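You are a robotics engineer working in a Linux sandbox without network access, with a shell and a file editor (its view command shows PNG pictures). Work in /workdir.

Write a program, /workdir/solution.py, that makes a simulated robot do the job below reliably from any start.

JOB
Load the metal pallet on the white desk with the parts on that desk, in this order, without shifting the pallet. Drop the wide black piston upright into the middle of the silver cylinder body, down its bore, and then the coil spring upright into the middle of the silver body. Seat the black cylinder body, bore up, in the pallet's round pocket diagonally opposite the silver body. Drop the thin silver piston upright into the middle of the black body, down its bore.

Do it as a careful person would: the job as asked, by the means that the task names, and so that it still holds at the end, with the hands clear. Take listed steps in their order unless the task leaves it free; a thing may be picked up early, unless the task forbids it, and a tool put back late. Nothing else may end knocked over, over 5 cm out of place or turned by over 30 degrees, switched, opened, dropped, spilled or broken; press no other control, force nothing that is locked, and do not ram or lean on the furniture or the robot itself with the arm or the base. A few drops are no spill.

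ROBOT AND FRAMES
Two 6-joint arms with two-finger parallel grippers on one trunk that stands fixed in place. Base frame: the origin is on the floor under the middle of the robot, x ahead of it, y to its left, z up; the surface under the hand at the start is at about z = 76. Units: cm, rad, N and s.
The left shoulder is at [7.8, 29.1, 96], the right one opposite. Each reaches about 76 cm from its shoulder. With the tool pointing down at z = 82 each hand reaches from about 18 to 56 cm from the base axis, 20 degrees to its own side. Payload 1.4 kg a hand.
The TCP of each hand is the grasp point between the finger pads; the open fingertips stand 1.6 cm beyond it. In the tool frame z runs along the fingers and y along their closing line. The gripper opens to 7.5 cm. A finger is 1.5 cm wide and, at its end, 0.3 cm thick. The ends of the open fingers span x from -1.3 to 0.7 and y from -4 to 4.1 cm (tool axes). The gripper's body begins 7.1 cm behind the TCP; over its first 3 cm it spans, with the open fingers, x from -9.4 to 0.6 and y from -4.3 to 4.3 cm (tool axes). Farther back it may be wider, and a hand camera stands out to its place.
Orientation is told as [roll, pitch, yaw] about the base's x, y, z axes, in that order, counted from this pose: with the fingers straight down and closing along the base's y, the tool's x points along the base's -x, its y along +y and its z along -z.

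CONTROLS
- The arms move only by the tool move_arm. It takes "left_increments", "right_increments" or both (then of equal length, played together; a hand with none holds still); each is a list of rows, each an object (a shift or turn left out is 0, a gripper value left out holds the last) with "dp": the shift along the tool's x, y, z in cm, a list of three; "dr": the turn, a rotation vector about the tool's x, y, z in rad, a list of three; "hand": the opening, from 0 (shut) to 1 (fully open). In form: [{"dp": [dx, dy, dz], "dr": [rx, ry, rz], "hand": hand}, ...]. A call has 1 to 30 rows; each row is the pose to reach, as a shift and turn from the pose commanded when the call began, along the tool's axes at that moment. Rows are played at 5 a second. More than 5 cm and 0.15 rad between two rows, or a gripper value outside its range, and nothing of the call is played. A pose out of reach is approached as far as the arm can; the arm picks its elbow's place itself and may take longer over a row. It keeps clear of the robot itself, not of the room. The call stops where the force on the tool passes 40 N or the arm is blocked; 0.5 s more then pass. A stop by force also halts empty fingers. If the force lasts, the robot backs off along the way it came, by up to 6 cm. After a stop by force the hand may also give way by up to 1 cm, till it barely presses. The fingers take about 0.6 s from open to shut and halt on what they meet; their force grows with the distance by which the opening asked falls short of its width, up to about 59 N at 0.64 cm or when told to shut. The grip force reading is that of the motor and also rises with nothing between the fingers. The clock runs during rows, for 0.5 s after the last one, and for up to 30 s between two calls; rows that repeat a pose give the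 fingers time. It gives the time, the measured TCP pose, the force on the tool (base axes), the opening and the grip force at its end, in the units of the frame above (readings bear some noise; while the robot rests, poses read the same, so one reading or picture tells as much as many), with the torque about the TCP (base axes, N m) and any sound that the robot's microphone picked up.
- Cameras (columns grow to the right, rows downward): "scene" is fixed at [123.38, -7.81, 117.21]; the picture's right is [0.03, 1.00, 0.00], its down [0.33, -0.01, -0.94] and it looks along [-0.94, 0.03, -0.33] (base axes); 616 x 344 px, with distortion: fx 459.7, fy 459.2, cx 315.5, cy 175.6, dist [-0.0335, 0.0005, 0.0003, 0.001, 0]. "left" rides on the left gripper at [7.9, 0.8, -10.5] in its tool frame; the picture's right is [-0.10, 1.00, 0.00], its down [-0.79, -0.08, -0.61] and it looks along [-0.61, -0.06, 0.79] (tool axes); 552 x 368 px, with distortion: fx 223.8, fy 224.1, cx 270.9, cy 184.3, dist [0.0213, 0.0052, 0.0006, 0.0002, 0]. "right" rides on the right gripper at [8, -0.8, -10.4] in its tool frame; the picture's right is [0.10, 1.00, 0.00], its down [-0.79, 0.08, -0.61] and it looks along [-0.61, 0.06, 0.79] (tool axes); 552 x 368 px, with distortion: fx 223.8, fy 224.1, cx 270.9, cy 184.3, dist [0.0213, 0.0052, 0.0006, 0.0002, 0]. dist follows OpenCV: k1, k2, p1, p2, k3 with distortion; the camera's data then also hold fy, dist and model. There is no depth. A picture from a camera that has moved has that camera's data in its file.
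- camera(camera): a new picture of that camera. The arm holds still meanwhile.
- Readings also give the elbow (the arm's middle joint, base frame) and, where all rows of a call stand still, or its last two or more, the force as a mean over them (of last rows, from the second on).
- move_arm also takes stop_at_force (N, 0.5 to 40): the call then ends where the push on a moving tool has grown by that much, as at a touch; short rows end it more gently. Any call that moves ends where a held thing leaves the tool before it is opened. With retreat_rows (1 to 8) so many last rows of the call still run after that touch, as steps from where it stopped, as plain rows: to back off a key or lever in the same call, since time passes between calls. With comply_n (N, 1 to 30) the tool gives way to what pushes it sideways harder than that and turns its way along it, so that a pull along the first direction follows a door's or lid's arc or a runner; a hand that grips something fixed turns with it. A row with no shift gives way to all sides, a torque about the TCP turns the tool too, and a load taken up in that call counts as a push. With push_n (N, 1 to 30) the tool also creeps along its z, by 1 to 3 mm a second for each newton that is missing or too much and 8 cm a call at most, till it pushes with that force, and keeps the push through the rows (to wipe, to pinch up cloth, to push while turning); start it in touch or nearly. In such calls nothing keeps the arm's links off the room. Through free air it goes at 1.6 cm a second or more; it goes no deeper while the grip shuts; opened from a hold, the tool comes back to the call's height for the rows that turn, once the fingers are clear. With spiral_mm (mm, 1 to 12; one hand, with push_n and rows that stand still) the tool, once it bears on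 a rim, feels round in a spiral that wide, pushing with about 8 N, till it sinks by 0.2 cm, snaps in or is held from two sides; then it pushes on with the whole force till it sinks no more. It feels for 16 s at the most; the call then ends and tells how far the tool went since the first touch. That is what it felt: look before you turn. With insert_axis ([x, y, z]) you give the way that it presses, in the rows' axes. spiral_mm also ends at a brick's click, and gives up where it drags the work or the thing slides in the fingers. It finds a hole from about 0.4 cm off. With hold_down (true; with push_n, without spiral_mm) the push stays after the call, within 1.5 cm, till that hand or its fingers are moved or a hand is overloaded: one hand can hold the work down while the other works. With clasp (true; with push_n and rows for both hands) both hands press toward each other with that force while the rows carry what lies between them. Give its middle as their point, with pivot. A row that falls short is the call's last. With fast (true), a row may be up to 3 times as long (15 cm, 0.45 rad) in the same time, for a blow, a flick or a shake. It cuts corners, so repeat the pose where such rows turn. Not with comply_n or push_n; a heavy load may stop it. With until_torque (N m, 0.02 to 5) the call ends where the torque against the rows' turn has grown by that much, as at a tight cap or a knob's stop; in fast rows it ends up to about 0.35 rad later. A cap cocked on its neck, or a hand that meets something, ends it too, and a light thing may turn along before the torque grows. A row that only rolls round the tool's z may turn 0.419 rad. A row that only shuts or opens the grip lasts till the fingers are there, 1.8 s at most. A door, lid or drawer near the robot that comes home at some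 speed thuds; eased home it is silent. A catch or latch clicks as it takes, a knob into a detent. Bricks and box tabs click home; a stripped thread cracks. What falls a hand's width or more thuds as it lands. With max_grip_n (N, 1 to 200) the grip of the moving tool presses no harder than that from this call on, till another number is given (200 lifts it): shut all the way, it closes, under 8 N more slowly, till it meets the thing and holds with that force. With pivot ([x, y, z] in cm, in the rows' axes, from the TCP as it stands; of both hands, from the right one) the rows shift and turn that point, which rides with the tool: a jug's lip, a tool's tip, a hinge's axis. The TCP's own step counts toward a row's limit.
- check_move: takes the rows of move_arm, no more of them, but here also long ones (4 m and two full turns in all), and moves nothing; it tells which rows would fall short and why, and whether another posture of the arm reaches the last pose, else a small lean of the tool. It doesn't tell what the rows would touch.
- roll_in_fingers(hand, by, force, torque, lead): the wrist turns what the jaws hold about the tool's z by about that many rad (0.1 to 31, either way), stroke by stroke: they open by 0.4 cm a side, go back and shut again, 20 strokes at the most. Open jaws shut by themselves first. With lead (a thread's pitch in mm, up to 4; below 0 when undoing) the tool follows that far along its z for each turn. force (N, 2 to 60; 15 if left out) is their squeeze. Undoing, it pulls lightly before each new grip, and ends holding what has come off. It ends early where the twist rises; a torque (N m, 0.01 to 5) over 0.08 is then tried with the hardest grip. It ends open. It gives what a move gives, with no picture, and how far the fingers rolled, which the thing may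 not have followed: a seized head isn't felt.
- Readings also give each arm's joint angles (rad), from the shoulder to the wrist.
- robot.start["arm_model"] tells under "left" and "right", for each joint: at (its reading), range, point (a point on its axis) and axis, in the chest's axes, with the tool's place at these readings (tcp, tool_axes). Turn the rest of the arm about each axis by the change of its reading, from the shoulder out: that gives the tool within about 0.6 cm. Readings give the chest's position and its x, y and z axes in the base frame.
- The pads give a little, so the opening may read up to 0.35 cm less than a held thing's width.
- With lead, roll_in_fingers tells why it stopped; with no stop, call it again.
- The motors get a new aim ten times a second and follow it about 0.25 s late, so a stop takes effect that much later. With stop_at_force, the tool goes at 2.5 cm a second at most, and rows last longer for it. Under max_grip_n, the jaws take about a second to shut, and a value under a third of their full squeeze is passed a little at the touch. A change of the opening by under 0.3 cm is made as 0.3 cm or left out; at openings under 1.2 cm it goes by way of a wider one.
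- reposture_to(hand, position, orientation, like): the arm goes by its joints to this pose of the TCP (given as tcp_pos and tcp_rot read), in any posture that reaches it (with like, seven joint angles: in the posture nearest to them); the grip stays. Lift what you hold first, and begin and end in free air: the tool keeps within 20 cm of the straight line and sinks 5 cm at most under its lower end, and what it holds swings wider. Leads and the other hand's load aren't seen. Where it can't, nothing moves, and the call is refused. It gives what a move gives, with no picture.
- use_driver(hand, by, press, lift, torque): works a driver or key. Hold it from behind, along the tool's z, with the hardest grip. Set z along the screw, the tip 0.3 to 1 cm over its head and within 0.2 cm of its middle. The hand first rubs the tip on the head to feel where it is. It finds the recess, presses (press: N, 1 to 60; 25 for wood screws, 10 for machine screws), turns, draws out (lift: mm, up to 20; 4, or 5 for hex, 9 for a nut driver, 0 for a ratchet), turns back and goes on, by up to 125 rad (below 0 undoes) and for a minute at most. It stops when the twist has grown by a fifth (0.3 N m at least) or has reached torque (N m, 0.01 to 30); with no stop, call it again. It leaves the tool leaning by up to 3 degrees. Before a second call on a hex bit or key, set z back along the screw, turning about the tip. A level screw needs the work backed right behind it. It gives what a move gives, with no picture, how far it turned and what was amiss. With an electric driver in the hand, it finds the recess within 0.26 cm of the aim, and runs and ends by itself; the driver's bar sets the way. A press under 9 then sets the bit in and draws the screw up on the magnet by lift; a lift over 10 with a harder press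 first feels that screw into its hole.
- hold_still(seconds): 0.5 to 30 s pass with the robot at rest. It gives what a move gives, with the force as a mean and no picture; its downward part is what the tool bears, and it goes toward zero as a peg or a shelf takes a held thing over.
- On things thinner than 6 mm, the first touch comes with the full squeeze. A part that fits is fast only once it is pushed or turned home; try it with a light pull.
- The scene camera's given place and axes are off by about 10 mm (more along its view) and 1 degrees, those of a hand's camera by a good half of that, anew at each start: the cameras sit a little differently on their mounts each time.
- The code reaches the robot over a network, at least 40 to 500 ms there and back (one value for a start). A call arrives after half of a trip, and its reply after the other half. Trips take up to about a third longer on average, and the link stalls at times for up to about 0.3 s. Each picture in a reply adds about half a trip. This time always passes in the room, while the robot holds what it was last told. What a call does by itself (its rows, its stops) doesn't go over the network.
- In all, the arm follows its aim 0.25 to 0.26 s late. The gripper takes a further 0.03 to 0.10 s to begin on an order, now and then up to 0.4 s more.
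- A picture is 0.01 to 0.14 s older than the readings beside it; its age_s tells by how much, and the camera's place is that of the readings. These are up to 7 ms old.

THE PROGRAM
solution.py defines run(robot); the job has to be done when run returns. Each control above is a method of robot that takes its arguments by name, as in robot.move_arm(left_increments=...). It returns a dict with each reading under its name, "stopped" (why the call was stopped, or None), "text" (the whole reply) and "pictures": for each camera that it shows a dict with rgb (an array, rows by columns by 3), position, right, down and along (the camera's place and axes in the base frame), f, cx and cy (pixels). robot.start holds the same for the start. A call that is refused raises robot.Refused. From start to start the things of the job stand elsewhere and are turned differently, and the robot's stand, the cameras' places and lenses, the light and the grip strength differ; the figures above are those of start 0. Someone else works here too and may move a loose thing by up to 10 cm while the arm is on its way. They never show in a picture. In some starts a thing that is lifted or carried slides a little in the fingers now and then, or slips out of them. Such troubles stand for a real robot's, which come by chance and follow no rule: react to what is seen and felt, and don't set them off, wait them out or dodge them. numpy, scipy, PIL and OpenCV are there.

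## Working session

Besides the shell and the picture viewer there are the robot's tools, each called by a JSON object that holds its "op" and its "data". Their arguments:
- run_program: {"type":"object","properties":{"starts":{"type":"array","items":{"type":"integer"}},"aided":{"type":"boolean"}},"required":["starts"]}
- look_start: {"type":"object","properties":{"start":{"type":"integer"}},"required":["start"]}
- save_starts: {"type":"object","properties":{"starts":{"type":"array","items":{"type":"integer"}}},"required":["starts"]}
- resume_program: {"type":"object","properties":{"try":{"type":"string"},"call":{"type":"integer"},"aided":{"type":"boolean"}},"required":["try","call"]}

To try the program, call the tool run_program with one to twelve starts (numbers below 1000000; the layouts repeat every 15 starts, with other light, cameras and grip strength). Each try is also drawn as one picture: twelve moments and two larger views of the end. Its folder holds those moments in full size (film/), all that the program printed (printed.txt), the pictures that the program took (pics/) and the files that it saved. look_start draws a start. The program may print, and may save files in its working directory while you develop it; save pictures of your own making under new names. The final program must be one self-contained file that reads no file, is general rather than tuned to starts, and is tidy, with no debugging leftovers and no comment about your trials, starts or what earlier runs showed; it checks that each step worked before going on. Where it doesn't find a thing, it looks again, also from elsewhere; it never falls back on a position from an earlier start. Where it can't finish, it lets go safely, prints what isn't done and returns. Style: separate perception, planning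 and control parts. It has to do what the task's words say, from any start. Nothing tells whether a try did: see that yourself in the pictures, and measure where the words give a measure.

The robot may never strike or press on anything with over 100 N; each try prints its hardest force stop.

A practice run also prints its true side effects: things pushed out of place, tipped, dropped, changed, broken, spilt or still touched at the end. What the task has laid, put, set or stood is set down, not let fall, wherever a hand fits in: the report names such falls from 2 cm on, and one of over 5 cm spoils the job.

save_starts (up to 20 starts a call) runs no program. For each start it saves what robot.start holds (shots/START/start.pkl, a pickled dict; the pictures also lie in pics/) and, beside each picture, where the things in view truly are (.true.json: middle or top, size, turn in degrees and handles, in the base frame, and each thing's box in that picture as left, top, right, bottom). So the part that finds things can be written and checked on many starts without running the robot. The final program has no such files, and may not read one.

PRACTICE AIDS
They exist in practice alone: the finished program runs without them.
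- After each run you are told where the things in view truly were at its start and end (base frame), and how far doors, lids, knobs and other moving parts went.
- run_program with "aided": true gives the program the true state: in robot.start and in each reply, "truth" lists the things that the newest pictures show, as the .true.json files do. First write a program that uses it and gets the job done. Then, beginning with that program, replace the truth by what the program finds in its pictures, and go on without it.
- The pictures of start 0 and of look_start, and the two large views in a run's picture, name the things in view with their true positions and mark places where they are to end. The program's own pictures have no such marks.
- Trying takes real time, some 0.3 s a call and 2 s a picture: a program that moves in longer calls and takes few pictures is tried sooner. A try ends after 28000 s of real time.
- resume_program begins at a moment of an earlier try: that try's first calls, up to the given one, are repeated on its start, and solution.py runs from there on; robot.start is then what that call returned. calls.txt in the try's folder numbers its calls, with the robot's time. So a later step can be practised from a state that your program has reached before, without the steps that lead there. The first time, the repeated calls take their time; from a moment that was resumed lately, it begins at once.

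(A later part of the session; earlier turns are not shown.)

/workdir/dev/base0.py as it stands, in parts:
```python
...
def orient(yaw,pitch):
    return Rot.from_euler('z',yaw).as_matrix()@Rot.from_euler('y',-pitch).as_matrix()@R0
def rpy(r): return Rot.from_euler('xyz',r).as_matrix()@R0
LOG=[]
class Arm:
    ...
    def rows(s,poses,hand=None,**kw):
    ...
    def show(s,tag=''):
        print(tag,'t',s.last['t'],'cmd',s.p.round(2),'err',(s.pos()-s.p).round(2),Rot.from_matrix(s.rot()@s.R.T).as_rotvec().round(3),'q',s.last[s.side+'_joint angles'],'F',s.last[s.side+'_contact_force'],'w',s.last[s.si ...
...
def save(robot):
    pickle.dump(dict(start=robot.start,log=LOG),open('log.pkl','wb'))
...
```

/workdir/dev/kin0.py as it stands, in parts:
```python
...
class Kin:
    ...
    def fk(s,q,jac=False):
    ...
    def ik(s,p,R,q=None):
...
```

```bash
cd /workdir/dev; python3 -c "import matplotlib" ; cat > an1.py <<'E'
from kin0 import *
from base0 import rpy
import sys
np.set_printoptions(linewidth=200,suppress=True)
def qest(k,r,side):
    q=np.array(r[side+'_joint angles'])[[0,1,3,4,5,6]]
    p,R,J,_=k.fk(q,True)
    e=np.r_[np.array(r[side+'_tcp_pos'])-p,Rot.from_matrix(rpy(r[side+'_tcp_rot'])@R.T).as_rotvec()]
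    W=np.array([100]*3+[2000]*3)
    A=np.vstack([J*W[:,None],np.eye(6)*1500]);b=np.r_[e*W,np.zeros(6)]
    return q+np.linalg.lstsq(A,b,rcond=None)[0]
if __name__=='__main__':
  for run in sys.argv[1:]:
    D=pickle.load(open(f'../runs/{run}/log.pkl','rb'))
    for side in ['left']:
        k=Kin(D['start'],side); q0=None
        for e in D['log']:
            if e['side']!=side: continue
            r=e['r']; q=qest(k,r,side)
            if q0 is None: q0=e['q']
            print(e['tag'][:4].ljust(4),((e['q']-q0)*1000).round(0),((q-e['q'])*1000).round(1),(np.array(r[side+'_tcp_pos'])-k.fk(e['q'])[0]).round(2),r[side+'_contact_force'])
E
python3 an1.py 004_start0
```

```text
     [0. 0. 0. 0. 0. 0.] [  1.8 -11.5   3.1  13.5   6.5   6.2] [-0.27  0.08  0.4 ] [-7.0, 2.0, -0.1]
ramp [3. 3. 3. 3. 3. 3.] [ -0.1 -14.8   7.6  -5.2   4.    3.8] [0.06 0.03 0.61] [2.6, 0.1, 1.8]
ramp [6. 6. 6. 6. 6. 6.] [ -0.4 -14.6   4.2  -3.    1.6  -0.8] [0.11 0.01 0.7 ] [-1.7, 1.8, 1.1]
ramp [9. 9. 9. 9. 9. 9.] [ -1.2 -16.4   3.3  -5.8   0.5  -2.2] [0.2  0.   0.86] [0.7, 0.0, 1.9]
ramp [12. 12. 12. 12. 12. 12.] [ -3.6 -13.3   3.4  -2.2  -4.2  -5.9] [0.14 0.11 0.64] [6.4, -2.3, 1.7]
ramp [15. 15. 15. 15. 15. 15.] [ -3.3 -13.2   3.9  -5.1  -6.1  -9.3] [0.18 0.06 0.65] [-2.4, 1.2, 0.2]
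ramp [18. 18. 18. 18. 18. 18.] [ -2.9 -15.6   5.1  -7.4  -5.6  -5.8] [0.2  0.02 0.75] [2.6, -1.4, 2.2]
ramp [21. 21. 21. 21. 21. 21.] [ -4.2 -11.5   1.7   0.5  -7.2  -3.6] [0.11 0.1  0.57] [-12.8, 4.7, -1.5]
ramp [24. 24. 24. 24. 24. 24.] [-4.5 -8.8 -1.5  2.5 -9.2 -6.1] [0.11 0.11 0.51] [-10.7, 6.3, -0.4]
ramp [27. 27. 27. 27. 27. 27.] [-3.5 -9.6  2.4  2.1 -8.2 -3.9] [0.03 0.08 0.42] [-12.1, 5.6, -0.2]
ramp [30. 30. 30. 30. 30. 30.] [ -2.8 -11.4   2.3  -4.3  -4.   -1.4] [0.2  0.02 0.59] [0.2, 0.5, 1.7]
ramp [27. 27. 27. 27. 27. 27.] [-2.2 -8.6  4.1  0.4 -3.6  0.7] [0.02 0.06 0.32] [-7.6, 3.6, -1.3]
ramp [24. 24. 24. 24. 24. 24.] [-0.6 -4.7  1.   5.4 -0.7  3.5] [-0.1   0.05  0.17] [-6.9, 2.6, -1.0]
ramp [21. 21. 21. 21. 21. 21.] [ 2.5 -1.5 -0.3  3.1  3.1  7. ] [-0.09 -0.09  0.06] [1.5, -1.4, -0.1]
ramp [18. 18. 18. 18. 18. 18.] [2.9 0.3 1.6 2.9 2.4 3.4] [-0.15 -0.09 -0.1 ] [7.0, -2.6, 0.1]
ramp [15. 15. 15. 15. 15. 15.] [3.3 3.5 0.5 6.8 4.5 5.4] [-0.23 -0.06 -0.27] [0.9, -0.8, -0.7]
ramp [12. 12. 12. 12. 12. 12.] [3.4 6.4 3.3 1.3 5.5 2.8] [-0.2  -0.05 -0.49] [2.3, -2.1, -0.6]
ramp [9. 9. 9. 9. 9. 9.] [5.4 8.5 3.4 1.  9.3 5.7] [-0.24 -0.1  -0.6 ] [1.1, -0.2, -2.1]
ramp [6. 6. 6. 6. 6. 6.] [ 5.  11.4 -0.8  5.6  8.6  2.7] [-0.25 -0.07 -0.67] [0.1, 0.2, -3.0]
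ramp [3. 3. 3. 3. 3. 3.] [ 1.7 14.3  0.3  5.1  3.3  4.4] [-0.25  0.04 -0.86] [-2.4, 0.9, -2.6]
ramp [0. 0. 0. 0. 0. 0.] [ 2.7 17.2  1.1  2.2  7.   0.1] [-0.22  0.05 -1.03] [-2.7, 0.7, -1.9]
ramp [-3. -3. -3. -3. -3. -3.] [ 3.7 16.3  6.9 -2.7  8.3  3.6] [-0.25  0.   -1.14] [6.7, -3.1, -1.8]
ramp [-6. -6. -6. -6. -6. -6.] [ 1.1 16.2  6.  -0.7  3.5  2.4] [-0.25  0.08 -1.12] [0.2, -0.5, -1.5]
ramp [-9. -9. -9. -9. -9. -9.] [ 1.1 17.8  3.2  3.5  4.2  4.9] [-0.27  0.09 -1.15] [-1.8, 0.0, -3.0]
ramp [-12. -12. -12. -12. -12. -12.] [ 2.5 17.6 -0.6  5.7  5.6  3.2] [-0.24  0.02 -1.03] [2.1, -1.1, -1.3]
ramp [-15. -15. -15. -15. -15. -15.] [ 3.2 13.1  2.8  2.8  7.   6.1] [-0.24 -0.02 -0.87] [2.7, -1.0, 0.3]
ramp [-18. -18. -18. -18. -18. -18.] [ 4.6 14.7  4.5  1.7  8.4  2.2] [-0.28 -0.04 -1.03] [5.2, -2.6, -0.1]
ramp [-21. -21. -21. -21. -21. -21.] [ 2.8 13.2  5.6  0.   5.9  6.1] [-0.22 -0.02 -0.96] [-0.5, 0.6, -0.4]
ramp [-24. -24. -24. -24. -24. -24.] [ 4.6 15.2  7.1 -0.6  8.8  2.5] [-0.28 -0.04 -1.13] [-6.3, 2.5, -2.3]
ramp [-27. -27. -27. -27. -27. -27.] [ 4.2 13.6  4.5 -1.4  7.8  5.4] [-0.19 -0.08 -0.94] [-4.0, 1.3, -1.3]
ramp [-30. -30. -30. -30. -30. -30.] [ 3.5 14.7 -5.   1.4  7.7  3.1] [-0.03 -0.09 -0.69] [13.1, -6.0, 1.3]
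ramp [-27. -27. -27. -27. -27. -27.] [ 1.  11.7  9.3 -5.9  3.9  0.1] [-0.13  0.06 -0.96] [-6.4, 2.2, -2.4]
ramp [-24. -24. -24. -24. -24. -24.] [-1.3  8.6  6.2 -9.4  0.4 -3.5] [ 0.06  0.09 -0.62] [5.4, -2.0, -0.3]
ramp [-21. -21. -21. -21. -21. -21.] [-0.   5.5  4.7 -6.3  0.6 -4.9] [ 0.02  0.02 -0.42] [7.0, -3.8, 2.3]
ramp [-18. -18. -18. -18. -18. -18.] [-2.9  2.9  7.  -8.7 -1.  -3.7] [ 0.09  0.15 -0.33] [-4.0, 1.3, -0.9]
ramp [-15. -15. -15. -15. -15. -15.] [-4.3  0.3  2.7 -3.  -5.7 -6.6] [ 0.08  0.17 -0.08] [-5.9, 3.2, -1.1]
ramp [-12. -12. -12. -12. -12. -12.] [ -4.5  -2.7   6.1 -11.   -5.3  -2. ] [0.17 0.13 0.06] [-0.2, 0.9, -0.4]
ramp [-9. -9. -9. -9. -9. -9.] [ -2.7  -5.8   7.9 -12.6  -5.3  -5.2] [0.18 0.03 0.18] [4.1, -1.4, 0.4]
ramp [-6. -6. -6. -6. -6. -6.] [-2.9 -7.9  4.3 -3.2 -4.6 -3.5] [0.07 0.09 0.33] [-3.8, 2.0, -0.1]
ramp [-3. -3. -3. -3. -3. -3.] [-4.7 -6.4 -3.1  2.7 -6.8 -6.4] [0.13 0.15 0.44] [-0.3, 1.4, 0.3]
ramp [0. 0. 0. 0. 0. 0.] [-2.4 -5.  -3.2  5.8 -4.9 -2.6] [0.01 0.07 0.34] [-11.6, 5.5, -1.4]
ramp [3. 3. 3. 3. 3. 3.] [-5.  -8.3  6.  -6.3 -8.6 -5.4] [0.11 0.14 0.32] [3.7, -0.5, 1.5]
ramp [6. 6. 6. 6. 6. 6.] [ -4.1 -10.4   6.2 -10.6  -5.6  -5.3] [0.23 0.09 0.46] [3.9, -1.0, 1.3]
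ramp [9. 9. 9. 9. 9. 9.] [ -4.5 -12.    4.9  -7.5  -6.9  -3. ] [0.19 0.09 0.57] [0.7, 1.1, 1.3]
ramp [12. 12. 12. 12. 12. 12.] [ -5.5 -14.4   6.7  -9.4  -9.9  -5.9] [0.23 0.09 0.66] [-6.0, 3.4, 0.4]
ramp [15. 15. 15. 15. 15. 15.] [ -5.3 -11.    5.7  -4.9  -9.7  -3.4] [0.13 0.11 0.46] [-10.7, 4.8, -0.4]
ramp [18. 18. 18. 18. 18. 18.] [ -6.3 -12.4   2.3  -4.1 -12.7  -6.4] [0.21 0.1  0.64] [-10.0, 5.7, -0.7]
ramp [21. 21. 21. 21. 21. 21.] [ -1.2 -11.8  -2.1  -2.3  -2.7  -3. ] [ 0.23 -0.05  0.74] [-4.2, 1.7, -0.1]
ramp [24. 24. 24. 24. 24. 24.] [ -3.1 -13.4   3.6  -6.6  -7.1  -2.6] [ 0.21 -0.01  0.67] [-9.1, 5.3, 0.8]
ramp [27. 27. 27. 27. 27. 27.] [-4.5 -9.1  0.2  0.7 -7.7 -5.7] [0.14 0.1  0.48] [3.2, -1.7, 0.7]
ramp [30. 30. 30. 30. 30. 30.] [-2.9 -7.1 -3.2  1.  -4.9 -3.2] [0.17 0.03 0.49] [-6.0, 2.9, 0.2]
stil [30. 30. 30. 30. 30. 30.] [-3.1 -7.3 -3.2  0.7 -5.5 -3.3] [0.17 0.03 0.5 ] [-5.1, 2.8, -0.9]
stil [30. 30. 30. 30. 30. 30.] [-2.9 -7.1 -3.2  0.6 -5.5 -3.2] [0.17 0.02 0.49] [-4.8, 2.8, -0.1]
stil [30. 30. 30. 30. 30. 30.] [-2.9 -7.1 -3.2  0.6 -5.5 -3.2] [0.17 0.02 0.49] [-5.7, 2.3, -0.1]
rand [  3.  -3.  13.   2. -11.   7.] [ 3.9 21.6 -5.   9.2  6.2  4.7] [-0.31 -0.03 -1.12] [10.5, -4.6, -0.4]
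rand [ 26.  19. -14. -25. -12.   1.] [-5.3  1.6  3.4  5.9  0.6  2.2] [-0.08  0.37 -0.26] [-4.0, 2.3, 0.2]
rand [-47.  -4. -25. -15. -11.  -6.] [ 2.1 20.8 -2.6  4.1 -0.4  2. ] [-0.21 -0.07 -1.14] [-1.4, 0.3, -2.2]
rand [  8.  21.  -3.  27. -13.   7.] [-3.1 -2.4 -8.3 -0.6 -0.5 -3.8] [0.3  0.07 0.41] [-3.9, 0.8, -0.1]
rand [ 18.   2. -15. -18.  -9.   4.] [-3.2 15.4 -4.5  2.6 -0.4 -0.8] [ 0.    0.19 -0.74] [3.8, 0.0, 0.0]
rand [-20.  -4.  -3.  11.   4.   7.] [ 2.1 17.5 -3.9 -7.6 -8.  -2.8] [ 0.03 -0.27 -0.77] [6.5, -2.8, 0.5]
rand [-13.  -3.  16.  30. -25.  30.] [ 0.3 11.1  6.1 -7.6  8.5 -3.7] [-0.01  0.16 -0.75] [0.2, -0.2, -0.8]
rand [27. 16.  5. -6. 29. 39.] [-1.6 -5.7  8.8  6.7 -4.7 -4.2] [-0.28  0.16 -0.05] [-5.6, 2.8, -0.3]
rand [ 36.  26.   7. -24.  -0.  13.] [ -5.1 -15.6   8.3  -6.1   5.8   7.2] [0.22 0.29 0.65] [1.7, -0.2, 1.0]
rand [-26.   8.   9.  14. -24. -13.] [ 2.7  2.3  4.8 -6.1  7.   2.7] [-0.02 -0.05 -0.24] [-4.1, 1.5, -0.4]
rand [ -9. -23.  35. -10.   7.  -5.] [-3.3 16.2  5.4 -1.1 -5.2 -1.5] [-0.18  0.2  -1.08] [-7.1, 2.7, -2.0]
rand [ 32.  26.  13. -44.   1.  14.] [-3.1 -5.8 -4.5  9.2  1.4 -4.1] [0.05 0.22 0.4 ] [1.6, -0.6, 0.1]
rand [ 20. -12.  36. -26. -13.  19.] [ 2.5 21.5  1.7 -5.9  4.7 -2.2] [-0.12 -0.02 -1.21] [4.7, -1.5, -2.8]
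rand [  1.  40.   4. -13.  -8. -22.] [  4.6 -17.5   9.3  -8.6  -1.4   5. ] [ 0.   -0.33  0.74] [-4.0, 1.0, 0.7]
rand [-26.  13.  12.  26. -15.  34.] [ 4.   8.1 -1.5 -0.1  2.1 -5.2] [-0.1  -0.15 -0.4 ] [9.8, -5.0, 0.7]
rand [ -6.  31.  -9. -15.   5.  21.] [-2.8 -7.9 -0.4  7.  -4.8  3.6] [-0.04  0.08  0.39] [-3.8, 0.9, -0.3]
rand [  3. -12. -27. -28.  10.  20.] [-4.4 24.4  3.8  6.3 -7.8  2.4] [-0.3   0.26 -1.61] [2.8, -0.9, -1.0]
rand [ -3. -21.  17. -26. -14.  12.] [ 0.3 15.3 -2.1 -5.9  7.6  7.7] [ 0.1   0.04 -0.73] [6.8, -2.9, 0.4]
rand [-45.   8. -12.   2.  -2.   4.] [  2.2 -15.2   9.5  -7.7  -2.    6.9] [ 0.   -0.21  0.61] [-7.2, 2.3, 0.1]
rand [ 14. -15.  28.  15.  17.  23.] [-0.8  8.6  5.7 -6.5 -5.3 -2.5] [-0.06 -0.   -0.61] [3.0, -1.2, -0.4]
rand [ 16.  17.   2. -29.  -3. -15.] [ -1.8 -11.6   1.5   2.1   3.5   7.5] [0.07 0.12 0.58] [-6.7, 3.1, -0.2]
rand [-28.   5. -11. -21. -21.   5.] [ 2.5 -0.4 14.4 -7.   6.  -2.8] [-0.17  0.03 -0.41] [-5.3, 1.0, -2.0]
rand [ 7. 26. -0. 21. 28. 23.] [ -1.5 -16.2  15.3 -18.1  -3.5  -4.1] [ 0.19 -0.03  0.54] [1.7, 0.3, 1.0]
rand [-47.  25.   7.   8.   7.   8.] [  3.9 -12.5   6.5  -0.6   9.1   4.8] [-0.06 -0.08  0.48] [-2.3, 0.1, 0.3]
rand [  6.  -7. -38.  -2. -16.  22.] [-3.2 16.8 10.5  2.3  5.6 -4.5] [-0.26  0.43 -1.36] [-0.6, 1.0, -2.4]
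     [ 104. -749.  665.  679.    9.  491.] [-0.3 11.3 -8.2 -0.6 -3.6 -2. ] [ 0.19 -0.15 -0.12] [2.1, -1.7, 0.5]Traceback (most recent call last):
  File "<string>", line 1, in <module>
    import matplotlib
ModuleNotFoundError: No module named 'matplotlib'
```

```bash
cd /workdir/dev; cat > an2.py <<'E'
from an1 import *
for run in sys.argv[1:]:
    D=pickle.load(open(f'../runs/{run}/log.pkl','rb'))
    for side in ['left','right']:
        k=Kin(D['start'],side); q0=None; E=[];T=[]
        for e in D['log'][:]:
            if e['side']!=side: continue
            r=e['r']; q=qest(k,r,side)
            if q0 is None: q0=e['q']
            _,_,J,_=k.fk(q,True); J[:3]/=100
            tau=J.T@np.r_[r[side+'_contact_force'],r[side+'_ft_torque']]
            E.append(q-e['q']);T.append(tau)
            if side=='right' and run==sys.argv[-1]: print(e['tag'][:4].ljust(4),int(round((e['q']-q0)[0]*1000)),((q-q0)*1000).round(1),((q-e['q'])*1000).round(1),tau.round(2))
        E=np.array(E);T=np.array(T)
        for j in range(6):
            c=np.polyfit(E[:,j],T[:,j],1); print(run,side,j,c.round(2),'res',np.std(T[:,j]-np.polyval(c,E[:,j])).round(3),'sd tau',T[:,j].std().round(3),'sd e',(E[:,j].std()*1000).round(1))
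E
python3 an2.py 004_start0 004_start18
```

```text
004_start0 left 0 [55.   -0.02] res 0.295 sd tau 0.345 sd e 3.2
004_start0 left 1 [14.92  0.29] res 0.915 sd tau 0.933 sd e 12.3
004_start0 left 2 [31.97  0.34] res 1.592 sd tau 1.599 sd e 4.6
004_start0 left 3 [31.17  0.36] res 1.342 sd tau 1.353 sd e 5.7
004_start0 left 4 [-2.76  0.02] res 0.094 sd tau 0.095 sd e 5.9
004_start0 left 5 [ 7.89 -0.01] res 0.049 sd tau 0.06 sd e 4.4
004_start0 right 0 [48.63 -0.04] res 0.308 sd tau 0.346 sd e 3.3
004_start0 right 1 [28.97  0.13] res 0.663 sd tau 0.755 sd e 12.5
004_start0 right 2 [74.46  0.12] res 1.11 sd tau 1.165 sd e 4.8
004_start0 right 3 [49.62  0.01] res 0.823 sd tau 0.865 sd e 5.4
004_start0 right 4 [-5.43  0.02] res 0.098 sd tau 0.101 sd e 4.4
004_start0 right 5 [ 5.64 -0.02] res 0.045 sd tau 0.052 sd e 4.4
004_start18 left 0 [55.68 -0.  ] res 0.322 sd tau 0.398 sd e 4.2
004_start18 left 1 [10.76  0.29] res 0.916 sd tau 0.928 sd e 13.8
004_start18 left 2 [8.44 0.41] res 1.477 sd tau 1.48 sd e 9.7
004_start18 left 3 [8.92 0.37] res 1.238 sd tau 1.24 sd e 8.0
004_start18 left 4 [-7.59  0.01] res 0.099 sd tau 0.106 sd e 4.9
004_start18 left 5 [7.29 0.01] res 0.048 sd tau 0.062 sd e 5.3
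     0 [-0.5 -9.3 -6.  17.2 -0.3  2.1] [-0.5 -9.3 -6.  17.2 -0.3  2.1] [ 0.94  0.6   1.9   1.56 -0.25  0.07]
ramp 3 [  2.5 -10.   -0.7   5.2   2.9   2.1] [ -0.5 -13.   -3.7   2.2  -0.1  -0.9] [-0.42 -0.41 -0.03  0.14  0.09 -0.03]
ramp 6 [  2.5 -10.1   2.8   5.8   1.7   2.1] [ -3.5 -16.1  -3.2  -0.2  -4.3  -3.9] [ 0.03 -0.54 -0.28 -0.02 -0.03 -0.05]
ramp 9 [ 5.4 -4.9  2.7  6.8 10.8  8.4] [ -3.6 -13.9  -6.3  -2.2   1.8  -0.6] [-0.01 -0.86 -0.56 -0.16 -0.06 -0.05]
ramp 12 [ 5.4 -0.5 11.   6.2  8.5  7.9] [ -6.6 -12.5  -1.   -5.8  -3.5  -4.1] [-0.55 -0.13  0.16  0.2   0.16 -0.05]
ramp 15 [12.9  1.6 17.8  8.  14.7  8.7] [ -2.1 -13.4   2.8  -7.   -0.3  -6.3] [-0.27 -0.32  0.53  0.62  0.06 -0.11]
ramp 18 [13.1  2.8 20.   8.6 13.5 17.5] [ -4.9 -15.2   2.   -9.4  -4.5  -0.5] [-0.19 -1.22 -1.02 -0.42  0.04 -0.05]
ramp 21 [15.2  5.9 20.2 13.3 17.  17.6] [ -5.8 -15.1  -0.8  -7.7  -4.   -3.4] [-0.32 -0.82 -0.72 -0.3   0.09 -0.04]
ramp 24 [19.6  7.8 23.3 15.4 19.9 17.3] [ -4.4 -16.2  -0.7  -8.6  -4.1  -6.7] [-0.01 -0.48 -0.35 -0.09 -0.04 -0.04]
ramp 27 [24.6 10.9 30.1 17.9 25.3 24.3] [ -2.4 -16.1   3.1  -9.1  -1.7  -2.7] [-0.23 -0.36  0.48  0.61  0.08 -0.01]
ramp 30 [26.3 15.6 30.  23.6 27.4 24.7] [ -3.7 -14.4   0.   -6.4  -2.6  -5.3] [ 0.37 -0.28  0.46  0.52 -0.09  0.01]
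ramp 27 [26.1 15.4 28.8 26.8 27.3 24.6] [ -0.9 -11.6   1.8  -0.2   0.3  -2.4] [ 0.39 -0.05  0.54  0.54 -0.08  0.01]
ramp 24 [24.7 14.6 29.9 22.2 27.5 25. ] [ 0.7 -9.4  5.9 -1.8  3.5  1. ] [-0.55  0.07  0.25  0.19  0.2  -0.05]
ramp 21 [22.3 15.6 29.1 23.1 27.2 24.2] [ 1.3 -5.4  8.1  2.1  6.2  3.2] [0.07 0.57 1.38 1.03 0.   0.03]
ramp 18 [21.1 14.5 27.1 20.2 21.4 20.7] [ 3.1 -3.5  9.1  2.2  3.4  2.7] [-0.36 -0.19 -0.65 -0.5   0.15  0.03]
ramp 15 [19.  14.5 25.5 14.6 20.8 18.8] [ 4.  -0.5 10.5 -0.4  5.8  3.8] [ 0.25 -0.06 -0.15 -0.12 -0.06  0.07]
ramp 12 [15.5 15.4 18.5 15.2 22.1 19.1] [ 3.5  3.4  6.5  3.2 10.1  7.1] [ 0.14  1.11  0.84  0.32 -0.05  0.06]
ramp 9 [14.  15.5 14.9 16.1 18.5 11.8] [5.  6.5 5.9 7.1 9.5 2.8] [ 0.44  1.69  1.61  0.76 -0.13  0.04]
ramp 6 [10.7 15.3 11.1 13.2 16.2 11.7] [ 4.7  9.3  5.1  7.2 10.2  5.7] [ 0.26  0.97  1.29  0.78 -0.03  0.06]
ramp 3 [ 5.6 15.3 10.2  9.2  8.7  5.4] [ 2.6 12.3  7.2  6.2  5.7  2.4] [ 0.63  0.75  0.54  0.15 -0.19  0.09]
ramp 0 [ 3.6 11.4  6.  -2.2  6.1  5.3] [ 3.6 11.4  6.  -2.2  6.1  5.3] [ 0.52  1.07  0.68  0.19 -0.12  0.06]
ramp -3 [ 1.5 11.2 -3.8  1.1  3.9  2.6] [ 4.5 14.2 -0.8  4.1  6.9  5.6] [ 0.11 -0.51 -1.67 -1.32  0.01  0.07]
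ramp -6 [-1.8 10.7 -4.5 -3.1 -0.3 -0.4] [ 4.2 16.7  1.5  2.9  5.7  5.6] [ 0.5  -0.11 -0.8  -0.7  -0.12  0.03]
ramp -9 [-3.7  6.6 -5.5 -6.7  0.2 -2.1] [ 5.3 15.6  3.5  2.3  9.2  6.9] [ 0.14  0.06 -0.85 -0.82 -0.04  0.04]
ramp -12 [ -8.3   5.1  -6.1 -11.   -7.   -6.8] [ 3.7 17.1  5.9  1.   5.   5.2] [ 0.41 -0.18 -1.07 -0.9  -0.16  0.03]
ramp -15 [ -9.2   5.5  -7.9 -10.4  -8.3  -8. ] [ 5.8 20.5  7.1  4.6  6.7  7. ] [0.01 1.51 1.31 0.57 0.02 0.03]
ramp -18 [-15.   -0.2 -11.3 -14.8 -12.   -9.4] [ 3.  17.8  6.7  3.2  6.   8.6] [ 0.4   1.77  1.52  0.68 -0.09  0.06]
ramp -21 [-18.4  -1.9 -20.4 -13.5 -14.9 -17.9] [ 2.6 19.1  0.6  7.5  6.1  3.1] [-0.13  1.25  1.12  0.48  0.08  0.02]
ramp -24 [-18.7  -4.3 -24.4 -13.5 -14.1 -17.9] [ 5.3 19.7 -0.4 10.5  9.9  6.1] [ 0.36  0.95  0.3  -0.1  -0.12  0.04]
ramp -27 [-22.   -9.8 -23.3 -24.3 -16.5 -17.9] [ 5.  17.2  3.7  2.7 10.5  9.1] [-0.07  0.84  0.37 -0.01  0.05  0.03]
ramp -30 [-24.1 -14.4 -23.8 -25.1 -20.1 -25.8] [ 5.9 15.6  6.2  4.9  9.9  4.2] [-0.03  1.2   0.97  0.41  0.08  0.04]
ramp -27 [-23.4 -14.5 -23.6 -26.5 -18.2 -24.6] [ 3.6 12.5  3.4  0.5  8.8  2.4] [ 0.31 -0.37 -0.81 -0.61 -0.06  0.04]
ramp -24 [-23.2 -14.5 -23.9 -24.  -19.4 -24.5] [ 0.8  9.5  0.1 -0.   4.6 -0.5] [-0.33  0.67  0.12 -0.16  0.13 -0.  ]
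ramp -21 [-21.2 -15.3 -22.  -22.4 -18.1 -24.6] [-0.2  5.7 -1.  -1.4  2.9 -3.6] [ 0.04 -0.51 -1.42 -1.14 -0.01 -0.04]
ramp -18 [-21.1 -14.4 -18.  -21.1 -21.6 -22.9] [-3.1  3.6  0.  -3.1 -3.6 -4.9] [-0.26  0.14  0.5   0.4   0.09 -0.04]
ramp -15 [-17.8 -13.9 -17.6 -12.5 -16.4 -14. ] [-2.8  1.1 -2.6  2.5 -1.4  1. ] [-0.3   0.39  0.63  0.41  0.06 -0.07]
ramp -12 [-14.8 -14.6 -14.4 -14.5 -14.9 -15.3] [-2.8 -2.6 -2.4 -2.5 -2.9 -3.3] [-0.3  -0.63 -0.57 -0.27  0.06 -0.06]
ramp -9 [-13.1 -13.7 -11.3  -6.2 -15.3 -15.5] [-4.1 -4.7 -2.3  2.8 -6.3 -6.5] [ 0.02  1.02  2.38  1.79 -0.05 -0.05]
ramp -6 [-12.3 -14.3  -8.3  -9.8 -14.5  -7.2] [-6.3 -8.3 -2.3 -3.8 -8.5 -1.2] [-0.16 -0.71 -0.74 -0.39  0.03 -0.08]
ramp -3 [ -7.9 -14.3  -2.7  -9.4  -8.3  -7. ] [ -4.9 -11.3   0.3  -6.4  -5.3  -4. ] [-0.68 -0.    0.65  0.59  0.19 -0.08]
ramp 0 [ -2.4 -13.4  -1.1  -5.5   1.5  -0.7] [ -2.4 -13.4  -1.1  -5.5   1.5  -0.7] [-0.12  0.27  0.93  0.74  0.03 -0.01]
ramp 3 [ -0.4 -10.1  -0.5   1.8   2.2   0.4] [ -3.4 -13.1  -3.5  -1.2  -0.8  -2.6] [ 0.03 -0.41  0.49  0.62  0.01 -0.05]
ramp 6 [  3.1 -10.3  11.2  -1.1   2.4   2.4] [ -2.9 -16.3   5.2  -7.1  -3.6  -3.6] [-0.34  0.98  2.83  2.21  0.05 -0.05]
ramp 9 [ 7.  -9.6 22.4 -1.1  5.2 10. ] [ -2.  -18.6  13.4 -10.1  -3.8   1. ] [-0.6   0.13  1.43  1.25  0.16 -0.03]
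ramp 12 [ 7.1 -8.4 22.3  2.   5.2 10.1] [ -4.9 -20.4  10.3 -10.   -6.8  -1.9] [-0.46 -0.66 -0.25  0.05  0.13 -0.07]
ramp 15 [11.4 -2.6 21.6 11.4  9.5 10.2] [ -3.6 -17.6   6.6  -3.6  -5.5  -4.8] [-0.02  0.25  1.71  1.47 -0.01 -0.  ]
ramp 18 [12.7 -1.7 22.4 10.8 11.3 16.2] [ -5.3 -19.7   4.4  -7.2  -6.7  -1.8] [ 0.2  -0.83 -0.94 -0.53 -0.1  -0.  ]
ramp 21 [15.   0.7 23.5 16.  13.9 16.9] [ -6.  -20.3   2.5  -5.   -7.1  -4.1] [-0.53 -0.99 -1.16 -0.63  0.12 -0.07]
ramp 24 [16.6  3.8 30.5 17.9 14.2 16.1] [ -7.4 -20.2   6.5  -6.1  -9.8  -7.9] [-0.45 -0.19  0.93  0.98  0.15 -0.06]
ramp 27 [21.1  8.6 30.4 22.1 21.  22.7] [ -5.9 -18.4   3.4  -4.9  -6.   -4.3] [-0.76 -0.87 -0.6  -0.17  0.22 -0.11]
ramp 30 [22.3 12.1 31.3 27.5 21.  23. ] [ -7.7 -17.9   1.3  -2.5  -9.   -7. ] [-0.4  -0.33 -0.3  -0.13  0.06 -0.04]
stil 30 [22.4 12.3 31.4 27.8 21.  23. ] [ -7.6 -17.7   1.4  -2.2  -9.   -7. ] [-0.38 -0.23  0.16  0.25  0.11 -0.08]
stil 30 [22.6 12.6 31.6 27.6 21.  23.1] [ -7.4 -17.4   1.6  -2.4  -9.   -6.9] [-0.5  -0.53  0.02  0.27  0.13 -0.08]
stil 30 [22.7 12.3 32.6 26.8 20.5 22. ] [ -7.3 -17.7   2.6  -3.2  -9.5  -8. ] [-0.29 -0.12  0.19  0.24  0.05 -0.01]
rand 3 [11.4 10.4 27.4  5.6  1.7 14.8] [ 8.9 13.  14.6  3.5 12.4  7.6] [ 0.28  0.81  0.61  0.22 -0.06  0.06]
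rand 26 [ 22.   11.9  -6.9 -21.   -6.4   6.3] [-4.1 -7.   7.2  4.3  6.1  5.4] [-0.14 -0.83 -1.96 -1.42  0.04  0.06]
rand -47 [-44.    5.6 -14.4 -11.9  -6.7  -3.4] [ 2.5  9.9 10.5  2.7  4.1  2.9] [ 0.19  0.51 -0.36 -0.55 -0.04  0.08]
rand 8 [  5.5   5.5  14.4   7.6 -10.8   7.5] [ -2.7 -15.4  17.  -19.8   2.5   0.4] [-0.49 -0.27  0.11  0.21  0.12 -0.05]
rand 18 [ 12.7   4.5  11.5 -21.7 -10.3   5.4] [-5.4  2.7 26.4 -3.3 -1.1  1. ] [-0.22  0.59  0.38  0.14  0.1  -0.04]
rand -20 [-16.8   0.4  13.1  -5.3   3.    6.3] [  3.4   4.6  16.3 -16.2  -1.3  -0.8] [ 0.06 -0.7  -1.63 -1.25 -0.05  0.03]
rand -13 [-14.3   0.   21.6  14.1 -21.5  25.4] [ -1.2   2.6   5.9 -15.7   3.7  -4.9] [ 0.07 -0.88 -1.92 -1.44  0.07 -0.04]
rand 27 [20.8  1.1 20.7 -4.6 19.2 35.5] [ -6.1 -14.6  15.4   1.7 -10.   -3.7] [-0.06  0.82  1.4   0.97  0.   -0.05]
rand 36 [ 32.6  13.8  17.6 -18.5   6.4  17.7] [ -3.4 -12.5  10.5   5.7   6.5   4.5] [-0.19  1.55  3.64  2.74  0.08 -0.03]
rand -26 [-21.   12.5  18.8  -4.8 -17.1  -5. ] [  4.7   4.6  10.2 -18.8   6.6   8.2] [ 0.38 -0.19 -0.2  -0.11 -0.08  0.08]
rand -9 [-12.4  -3.3  25.7  -3.1   3.7  -5.2] [-3.6 20.1 -9.1  6.9 -2.9 -0. ] [-0.53 -0.56 -1.45 -1.1   0.13 -0.07]
rand 32 [ 25.4  13.9  20.5 -38.    2.9   9.1] [ -6.3 -12.5   7.8   6.1   1.8  -4.6] [ 0.06  0.53  0.93  0.69 -0.   -0.03]
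rand 20 [ 19.8   7.3  30.5 -32.9 -13.1  12.8] [-0.3 19.7 -5.9 -6.5  0.2 -5.9] [ 0.71  0.11 -1.44 -1.41 -0.15  0.01]
rand 1 [  4.5  24.2  19.4 -16.1  -7.1 -14.5] [  3.5 -15.9  15.7  -3.4   0.4   7.3] [ 0.37  1.01  2.55  1.96 -0.13  0.06]
rand -26 [-21.4  20.7  23.4   9.3 -11.8  32.9] [  4.1   8.1  11.7 -16.6   3.3  -0.9] [ 0.05 -0.51 -1.8  -1.48  0.01 -0.02]
rand -6 [-13.7  24.5  -5.7  -6.5  -1.5  24.3] [-7.9 -7.   2.9  8.2 -6.5  3.7] [-0.21  0.5   1.31  1.02  0.04  0.  ]
rand 3 [ -6.7  -0.2  -5.2 -29.4   3.2  19.5] [-10.   11.5  21.6  -1.4  -6.8  -0.3] [-0.42  1.45  0.94  0.28  0.08 -0.02]
rand -3 [ -7.9 -20.7  36.4 -35.8 -10.3  14.6] [ -4.6   0.7  19.  -10.2   3.9   2.1] [-0.54 -0.39 -1.6  -1.27  0.18 -0.02]
rand -45 [-41.5 -15.    9.3 -10.3  -1.7   9.5] [  3.5 -22.8  20.9 -12.5  -0.2   5.5] [ 0.27  0.67  1.76  1.34 -0.08  0.04]
rand 14 [ 10.1 -17.1  28.5  10.3  13.9  21. ] [-3.8 -1.9  0.1 -4.2 -3.  -2.3] [ 0.23 -1.04 -0.87 -0.35 -0.11  0.02]
rand 16 [ 13.5   0.1  13.  -24.2   1.1  -9.2] [ -2.2 -16.8  11.4   4.4   3.8   6.2] [-0.07  0.03  1.05  1.01  0.05  0.03]
rand -28 [-24.6   0.4  -2.7 -20.3 -15.4  -1.9] [ 3.9 -4.7  8.6  0.3  5.4 -7.3] [ 0.41  0.96  1.58  1.07 -0.07  0.04]
rand 7 [ 6.  11.6 -6.1 13.3 28.  21.5] [ -1.2 -14.8  -5.9  -7.5  -0.   -1.5] [-0.22 -0.07  0.46  0.44  0.07 -0.06]
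rand -47 [-44.1  10.5  14.9   2.   13.2  14.1] [  3.2 -14.    8.1  -6.4   5.7   6.5] [ 0.26 -0.44 -0.35 -0.14 -0.04  0.02]
rand 6 [  1.6   7.6 -36.2   7.9 -12.6  18.7] [-4.7 14.7  1.8 10.   3.4 -2.9] [-0.38  0.9   0.18 -0.21  0.19 -0.04]
     163 [ 157.2 -400.9  131.1  865.9    6.5  569.1] [ -5.5  13.7 -17.1  -0.7  -2.9  -6.5] [-0.5  -0.35 -1.41 -1.14  0.18 -0.01]
004_start18 right 0 [49.58  0.01] res 0.283 sd tau 0.357 sd e 4.4
004_start18 right 1 [21.54  0.17] res 0.671 sd tau 0.73 sd e 13.4
004_start18 right 2 [36.2   0.04] res 1.127 sd tau 1.157 sd e 7.3
004_start18 right 3 [26.49  0.19] res 0.845 sd tau 0.864 sd e 6.9
004_start18 right 4 [-6.    0.02] res 0.095 sd tau 0.102 sd e 5.8
004_start18 right 5 [ 7.31 -0.01] res 0.035 sd tau 0.049 sd e 4.7
```

```bash
cd /workdir/dev; cat > an3.py <<'E'
from an1 import *
for run in sys.argv[1:]:
    D=pickle.load(open(f'../runs/{run}/log.pkl','rb'))
    for side in ['left','right']:
        k=Kin(D['start'],side); E=[];T=[]
        for e in D['log'][:]:
            if e['side']!=side or e['tag'] not in('ramp','rand'): continue
            r=e['r']; q=qest(k,r,side)
            E.append(np.r_[q-e['q'],0.01]);T.append(np.r_[r[side+'_contact_force'],r[side+'_ft_torque']])
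        E=np.array(E);T=np.array(T)
        C=np.linalg.lstsq(E,T,rcond=None)[0]
        print(run,side,'sd',T.std(0).round(2),'res',(T-E@C).std(0).round(2)); print(C.T.round(0))
        print(np.corrcoef((T-E@C).T).round(2))
E
python3 an3.py 004_start0 004_start18 | head -60
cd /workdir; cat > solution.py <<'E'
import sys; sys.path.insert(0,'/workdir/dev')
from base0 import *
from kin0 import Kin
def run(robot):
    for side,tgt,yaw in (('left',[60,8,88],-0.39),):
        A=Arm(robot,side); k=Kin(robot.start,side)
        def jgo(q,n=1,hold=0,tag=''):
            qs=[A.q+(q-A.q)*i/n for i in range(1,n+1)]+[q]*hold
            A.rows([k.fk(x) for x in qs]); A.q=q; LOG[-1]['q']=q; LOG[-1]['tag']=tag
        A.q,_=k.ik(A.p,A.R); home=A.q.copy()
        q,ok=k.ik(np.array(tgt,float),orient(yaw,0.6)); print(q,ok)
        jgo(q,14,2); A.show()
        for i in range(6): jgo(q,1,0,'same')
        for i in range(6): jgo(q,1,5,'sam6')
        for i in range(10): jgo(q+np.array([0.0001*i,0,0,0,0,0]),1,0,'tiny')
        for i in range(10): jgo(q+np.array([0.001+0.0001*i,0,0,0,0,0]),1,3,'tin4')
        for j in range(5):
            for d in list(range(1,10))+list(range(8,-9,-1))+list(range(-7,1)):
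                dq=np.zeros(6); dq[j]=d*(0.004 if j in(1,2) else 0.002)
                jgo(q+dq,1,0,'j%d'%j)
        jgo(home,14,2); A.show()
    save(robot)
E
```

```text
004_start0 left sd [5.57 2.53 1.27 0.04 0.06 0.05] res [4.61 1.98 0.93 0.03 0.06 0.04]
[[ 130.  121. -428. -413.  319. -128.  -24.]
 [-171.  -51.  174.  164. -134.   57.   16.]
 [ -21.  -58. -104.  -93.   20.   15.  -10.]
 [  -1.   -0.    1.    2.    5.   -3.    1.]
 [  -1.   -1.   -3.    1.    2.   -1.    1.]
 [   1.    1.    2.    1.    2.    5.   -1.]]
[[ 1.   -0.96  0.74  0.43  0.8  -0.14]
 [-0.96  1.   -0.7  -0.42 -0.76  0.06]
 [ 0.74 -0.7   1.    0.39  0.75 -0.08]
 [ 0.43 -0.42  0.39  1.    0.43 -0.14]
 [ 0.8  -0.76  0.75  0.43  1.   -0.19]
 [-0.14  0.06 -0.08 -0.14 -0.19  1.  ]]
004_start0 right sd [3.6  1.71 1.31 0.03 0.04 0.04] res [2.81 1.19 0.73 0.03 0.04 0.03]
[[  66.  180.  -41. -204.  -12. -247.   47.]
 [ 118.   89.  -10. -113.    3. -109.   10.]
 [  19.  -64.  -55.  -41.    6.  -52.   -1.]
 [   0.   -0.   -3.   -0.   -2.    1.   -0.]
 [   3.   -0.    3.    3.   -3.   -3.    1.]
 [  -1.   -1.   -1.   -1.   -1.   -2.    1.]]
[[ 1.    0.86  0.54 -0.53  0.73 -0.1 ]
 [ 0.86  1.    0.39 -0.49  0.61 -0.23]
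 [ 0.54  0.39  1.   -0.44  0.53  0.01]
 [-0.53 -0.49 -0.44  1.   -0.47  0.05]
 [ 0.73  0.61  0.53 -0.47  1.   -0.06]
 [-0.1  -0.23  0.01  0.05 -0.06  1.  ]]
004_start18 left sd [5.18 2.31 1.34 0.03 0.05 0.05] res [4.34 1.76 1.04 0.03 0.05 0.03]
[[ -44.  237.  -39. -254.   84.  -38. -138.]
 [ -79. -105.   11.   92.  -48.   35.   59.]
 [ -37.  -40.  -71.  -79.   -1.   38.  -12.]
 [  -3.    1.    1.    1.    3.   -2.   -1.]
 [  -6.    0.    2.    2.    1.    3.   -1.]
 [   1.    0.    1.   -0.    4.    2.   -0.]]
[[ 1.   -0.94  0.76  0.55  0.87 -0.28]
 [-0.94  1.   -0.74 -0.58 -0.8   0.16]
 [ 0.76 -0.74  1.    0.55  0.77 -0.09]
 [ 0.55 -0.58  0.55  1.    0.47 -0.13]
 [ 0.87 -0.8   0.77  0.47  1.   -0.31]
 [-0.28  0.16 -0.09 -0.13 -0.31  1.  ]]
004_start18 right sd [3.5  1.74 1.26 0.03 0.04 0.04] res [2.64 1.25 0.71 0.03 0.04 0.03]
[[-344.  203. -105. -265.  136.   39.  -40.]
 [ -37.   93.  -44. -107.   55.    5.  -15.]
 [ -47.  -48.  -73.  -76.   -1.   45.  -10.]
 [   3.   -0.   -1.   -0.   -5.    2.    1.]
 [  -6.   -0.    1.    1.    1.    4.   -1.]
 [  -1.   -0.   -2.   -1.   -4.   -1.    1.]]
[[ 1.    0.9   0.58 -0.25  0.61 -0.09]
 [ 0.9   1.    0.52 -0.32  0.57 -0.11]
 [ 0.58  0.52  1.   -0.22  0.47 -0.03]
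 [-0.25 -0.32 -0.22  1.   -0.24  0.38]
 [ 0.61  0.57  0.47 -0.24  1.    0.01]
 [-0.09 -0.11 -0.03  0.38  0.01  1.  ]]
```

{"op": "run_program", "data": {"starts": [0], "aided": true}}

```text
start 0: the program ran to its end; ended at 231 s after 204 calls; force stops 0; side effects: none; picture: runs/005_start0/film.png
truly, at the start (base frame, cm): wide piston middle [41.9, -1.3, 77.0], turned -115.0 degrees; wide-bore cylinder body middle [56.0, -4.8, 80.7], turned 135.0 degrees; coil spring middle [47.4, 8.3, 76.7], turned 86.0 degrees; narrow-bore cylinder body middle [64.3, 21.2, 77.1], turned 5.0 degrees; pallet 04 front right pocket top [59.5, 8.0, 79.4], turned 135.0 degrees; thin piston middle [60.9, 15.6, 77.0], turned -168.0 degrees; enter key middle [40.6, -46.3, 78.5], slid to -0.0 (shut 0.0, open 0.2); laptop middle [44.7, -38.7, 77.2], turned -139.0 degrees; laptop lid middle [56.5, -52.3, 91.0], turned to 112.0 degrees (shut 0.0, open 130.0); workpiece pallet middle [57.8, 1.6, 78.0], turned 135.0 degrees; network plug middle [58.6, -23.8, 77.4], turned -139.0 degrees
truly, at the end (base frame, cm): wide piston middle [41.9, -1.3, 77.0], turned -115.0 degrees; wide-bore cylinder body middle [56.0, -4.8, 80.7], turned 135.0 degrees; coil spring middle [47.4, 8.3, 76.7], turned 86.0 degrees; narrow-bore cylinder body middle [64.3, 21.2, 77.1], turned 5.0 degrees; pallet 04 front right pocket top [59.5, 8.0, 79.4], turned 135.0 degrees; thin piston middle [60.9, 15.6, 77.0], turned -168.0 degrees; enter key middle [40.6, -46.3, 78.5], slid to -0.0 (shut 0.0, open 0.2); laptop middle [44.7, -38.7, 77.2], turned -139.0 degrees; laptop lid middle [56.5, -52.3, 91.0], turned to 112.0 degrees (shut 0.0, open 130.0); workpiece pallet middle [57.8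, 1.6, 78.0], turned 135.0 degrees; network plug middle [58.6, -23.8, 77.4], turned -139.0 degrees
truly, parts that move: enter key slides from 0 (shut) to 2 (open) mm: -0 at the start, -0 to -0 on the way, -0 at the end; laptop lid turns from 0 (shut) to 130 (open) degrees: 112 at the start, 112 to 112 on the way, 112 at the end
[ 0.38657629  0.93184399  0.93560944  0.67398789  1.56881792 -0.00276097] True
 t 3.9 cmd [60.  8. 88.] err [-0.29 -0.02  0.41] [0.003 0.002 0.005] q [0.391, 0.918, 0.0, 0.942, 0.684, 1.576, 0.003] F [-5.6, 1.5, 0.3] w 7.5 0.2
 t 231.3 cmd [29.99 14.98 98.58] err [ 0.24 -0.18 -0.2 ] [-0.004  0.003  0.001] q [0.489, 0.195, 0.0, 1.595, 1.349, 1.573, 0.487] F [3.1, -1.9, 1.4] w 7.5 0.1
```

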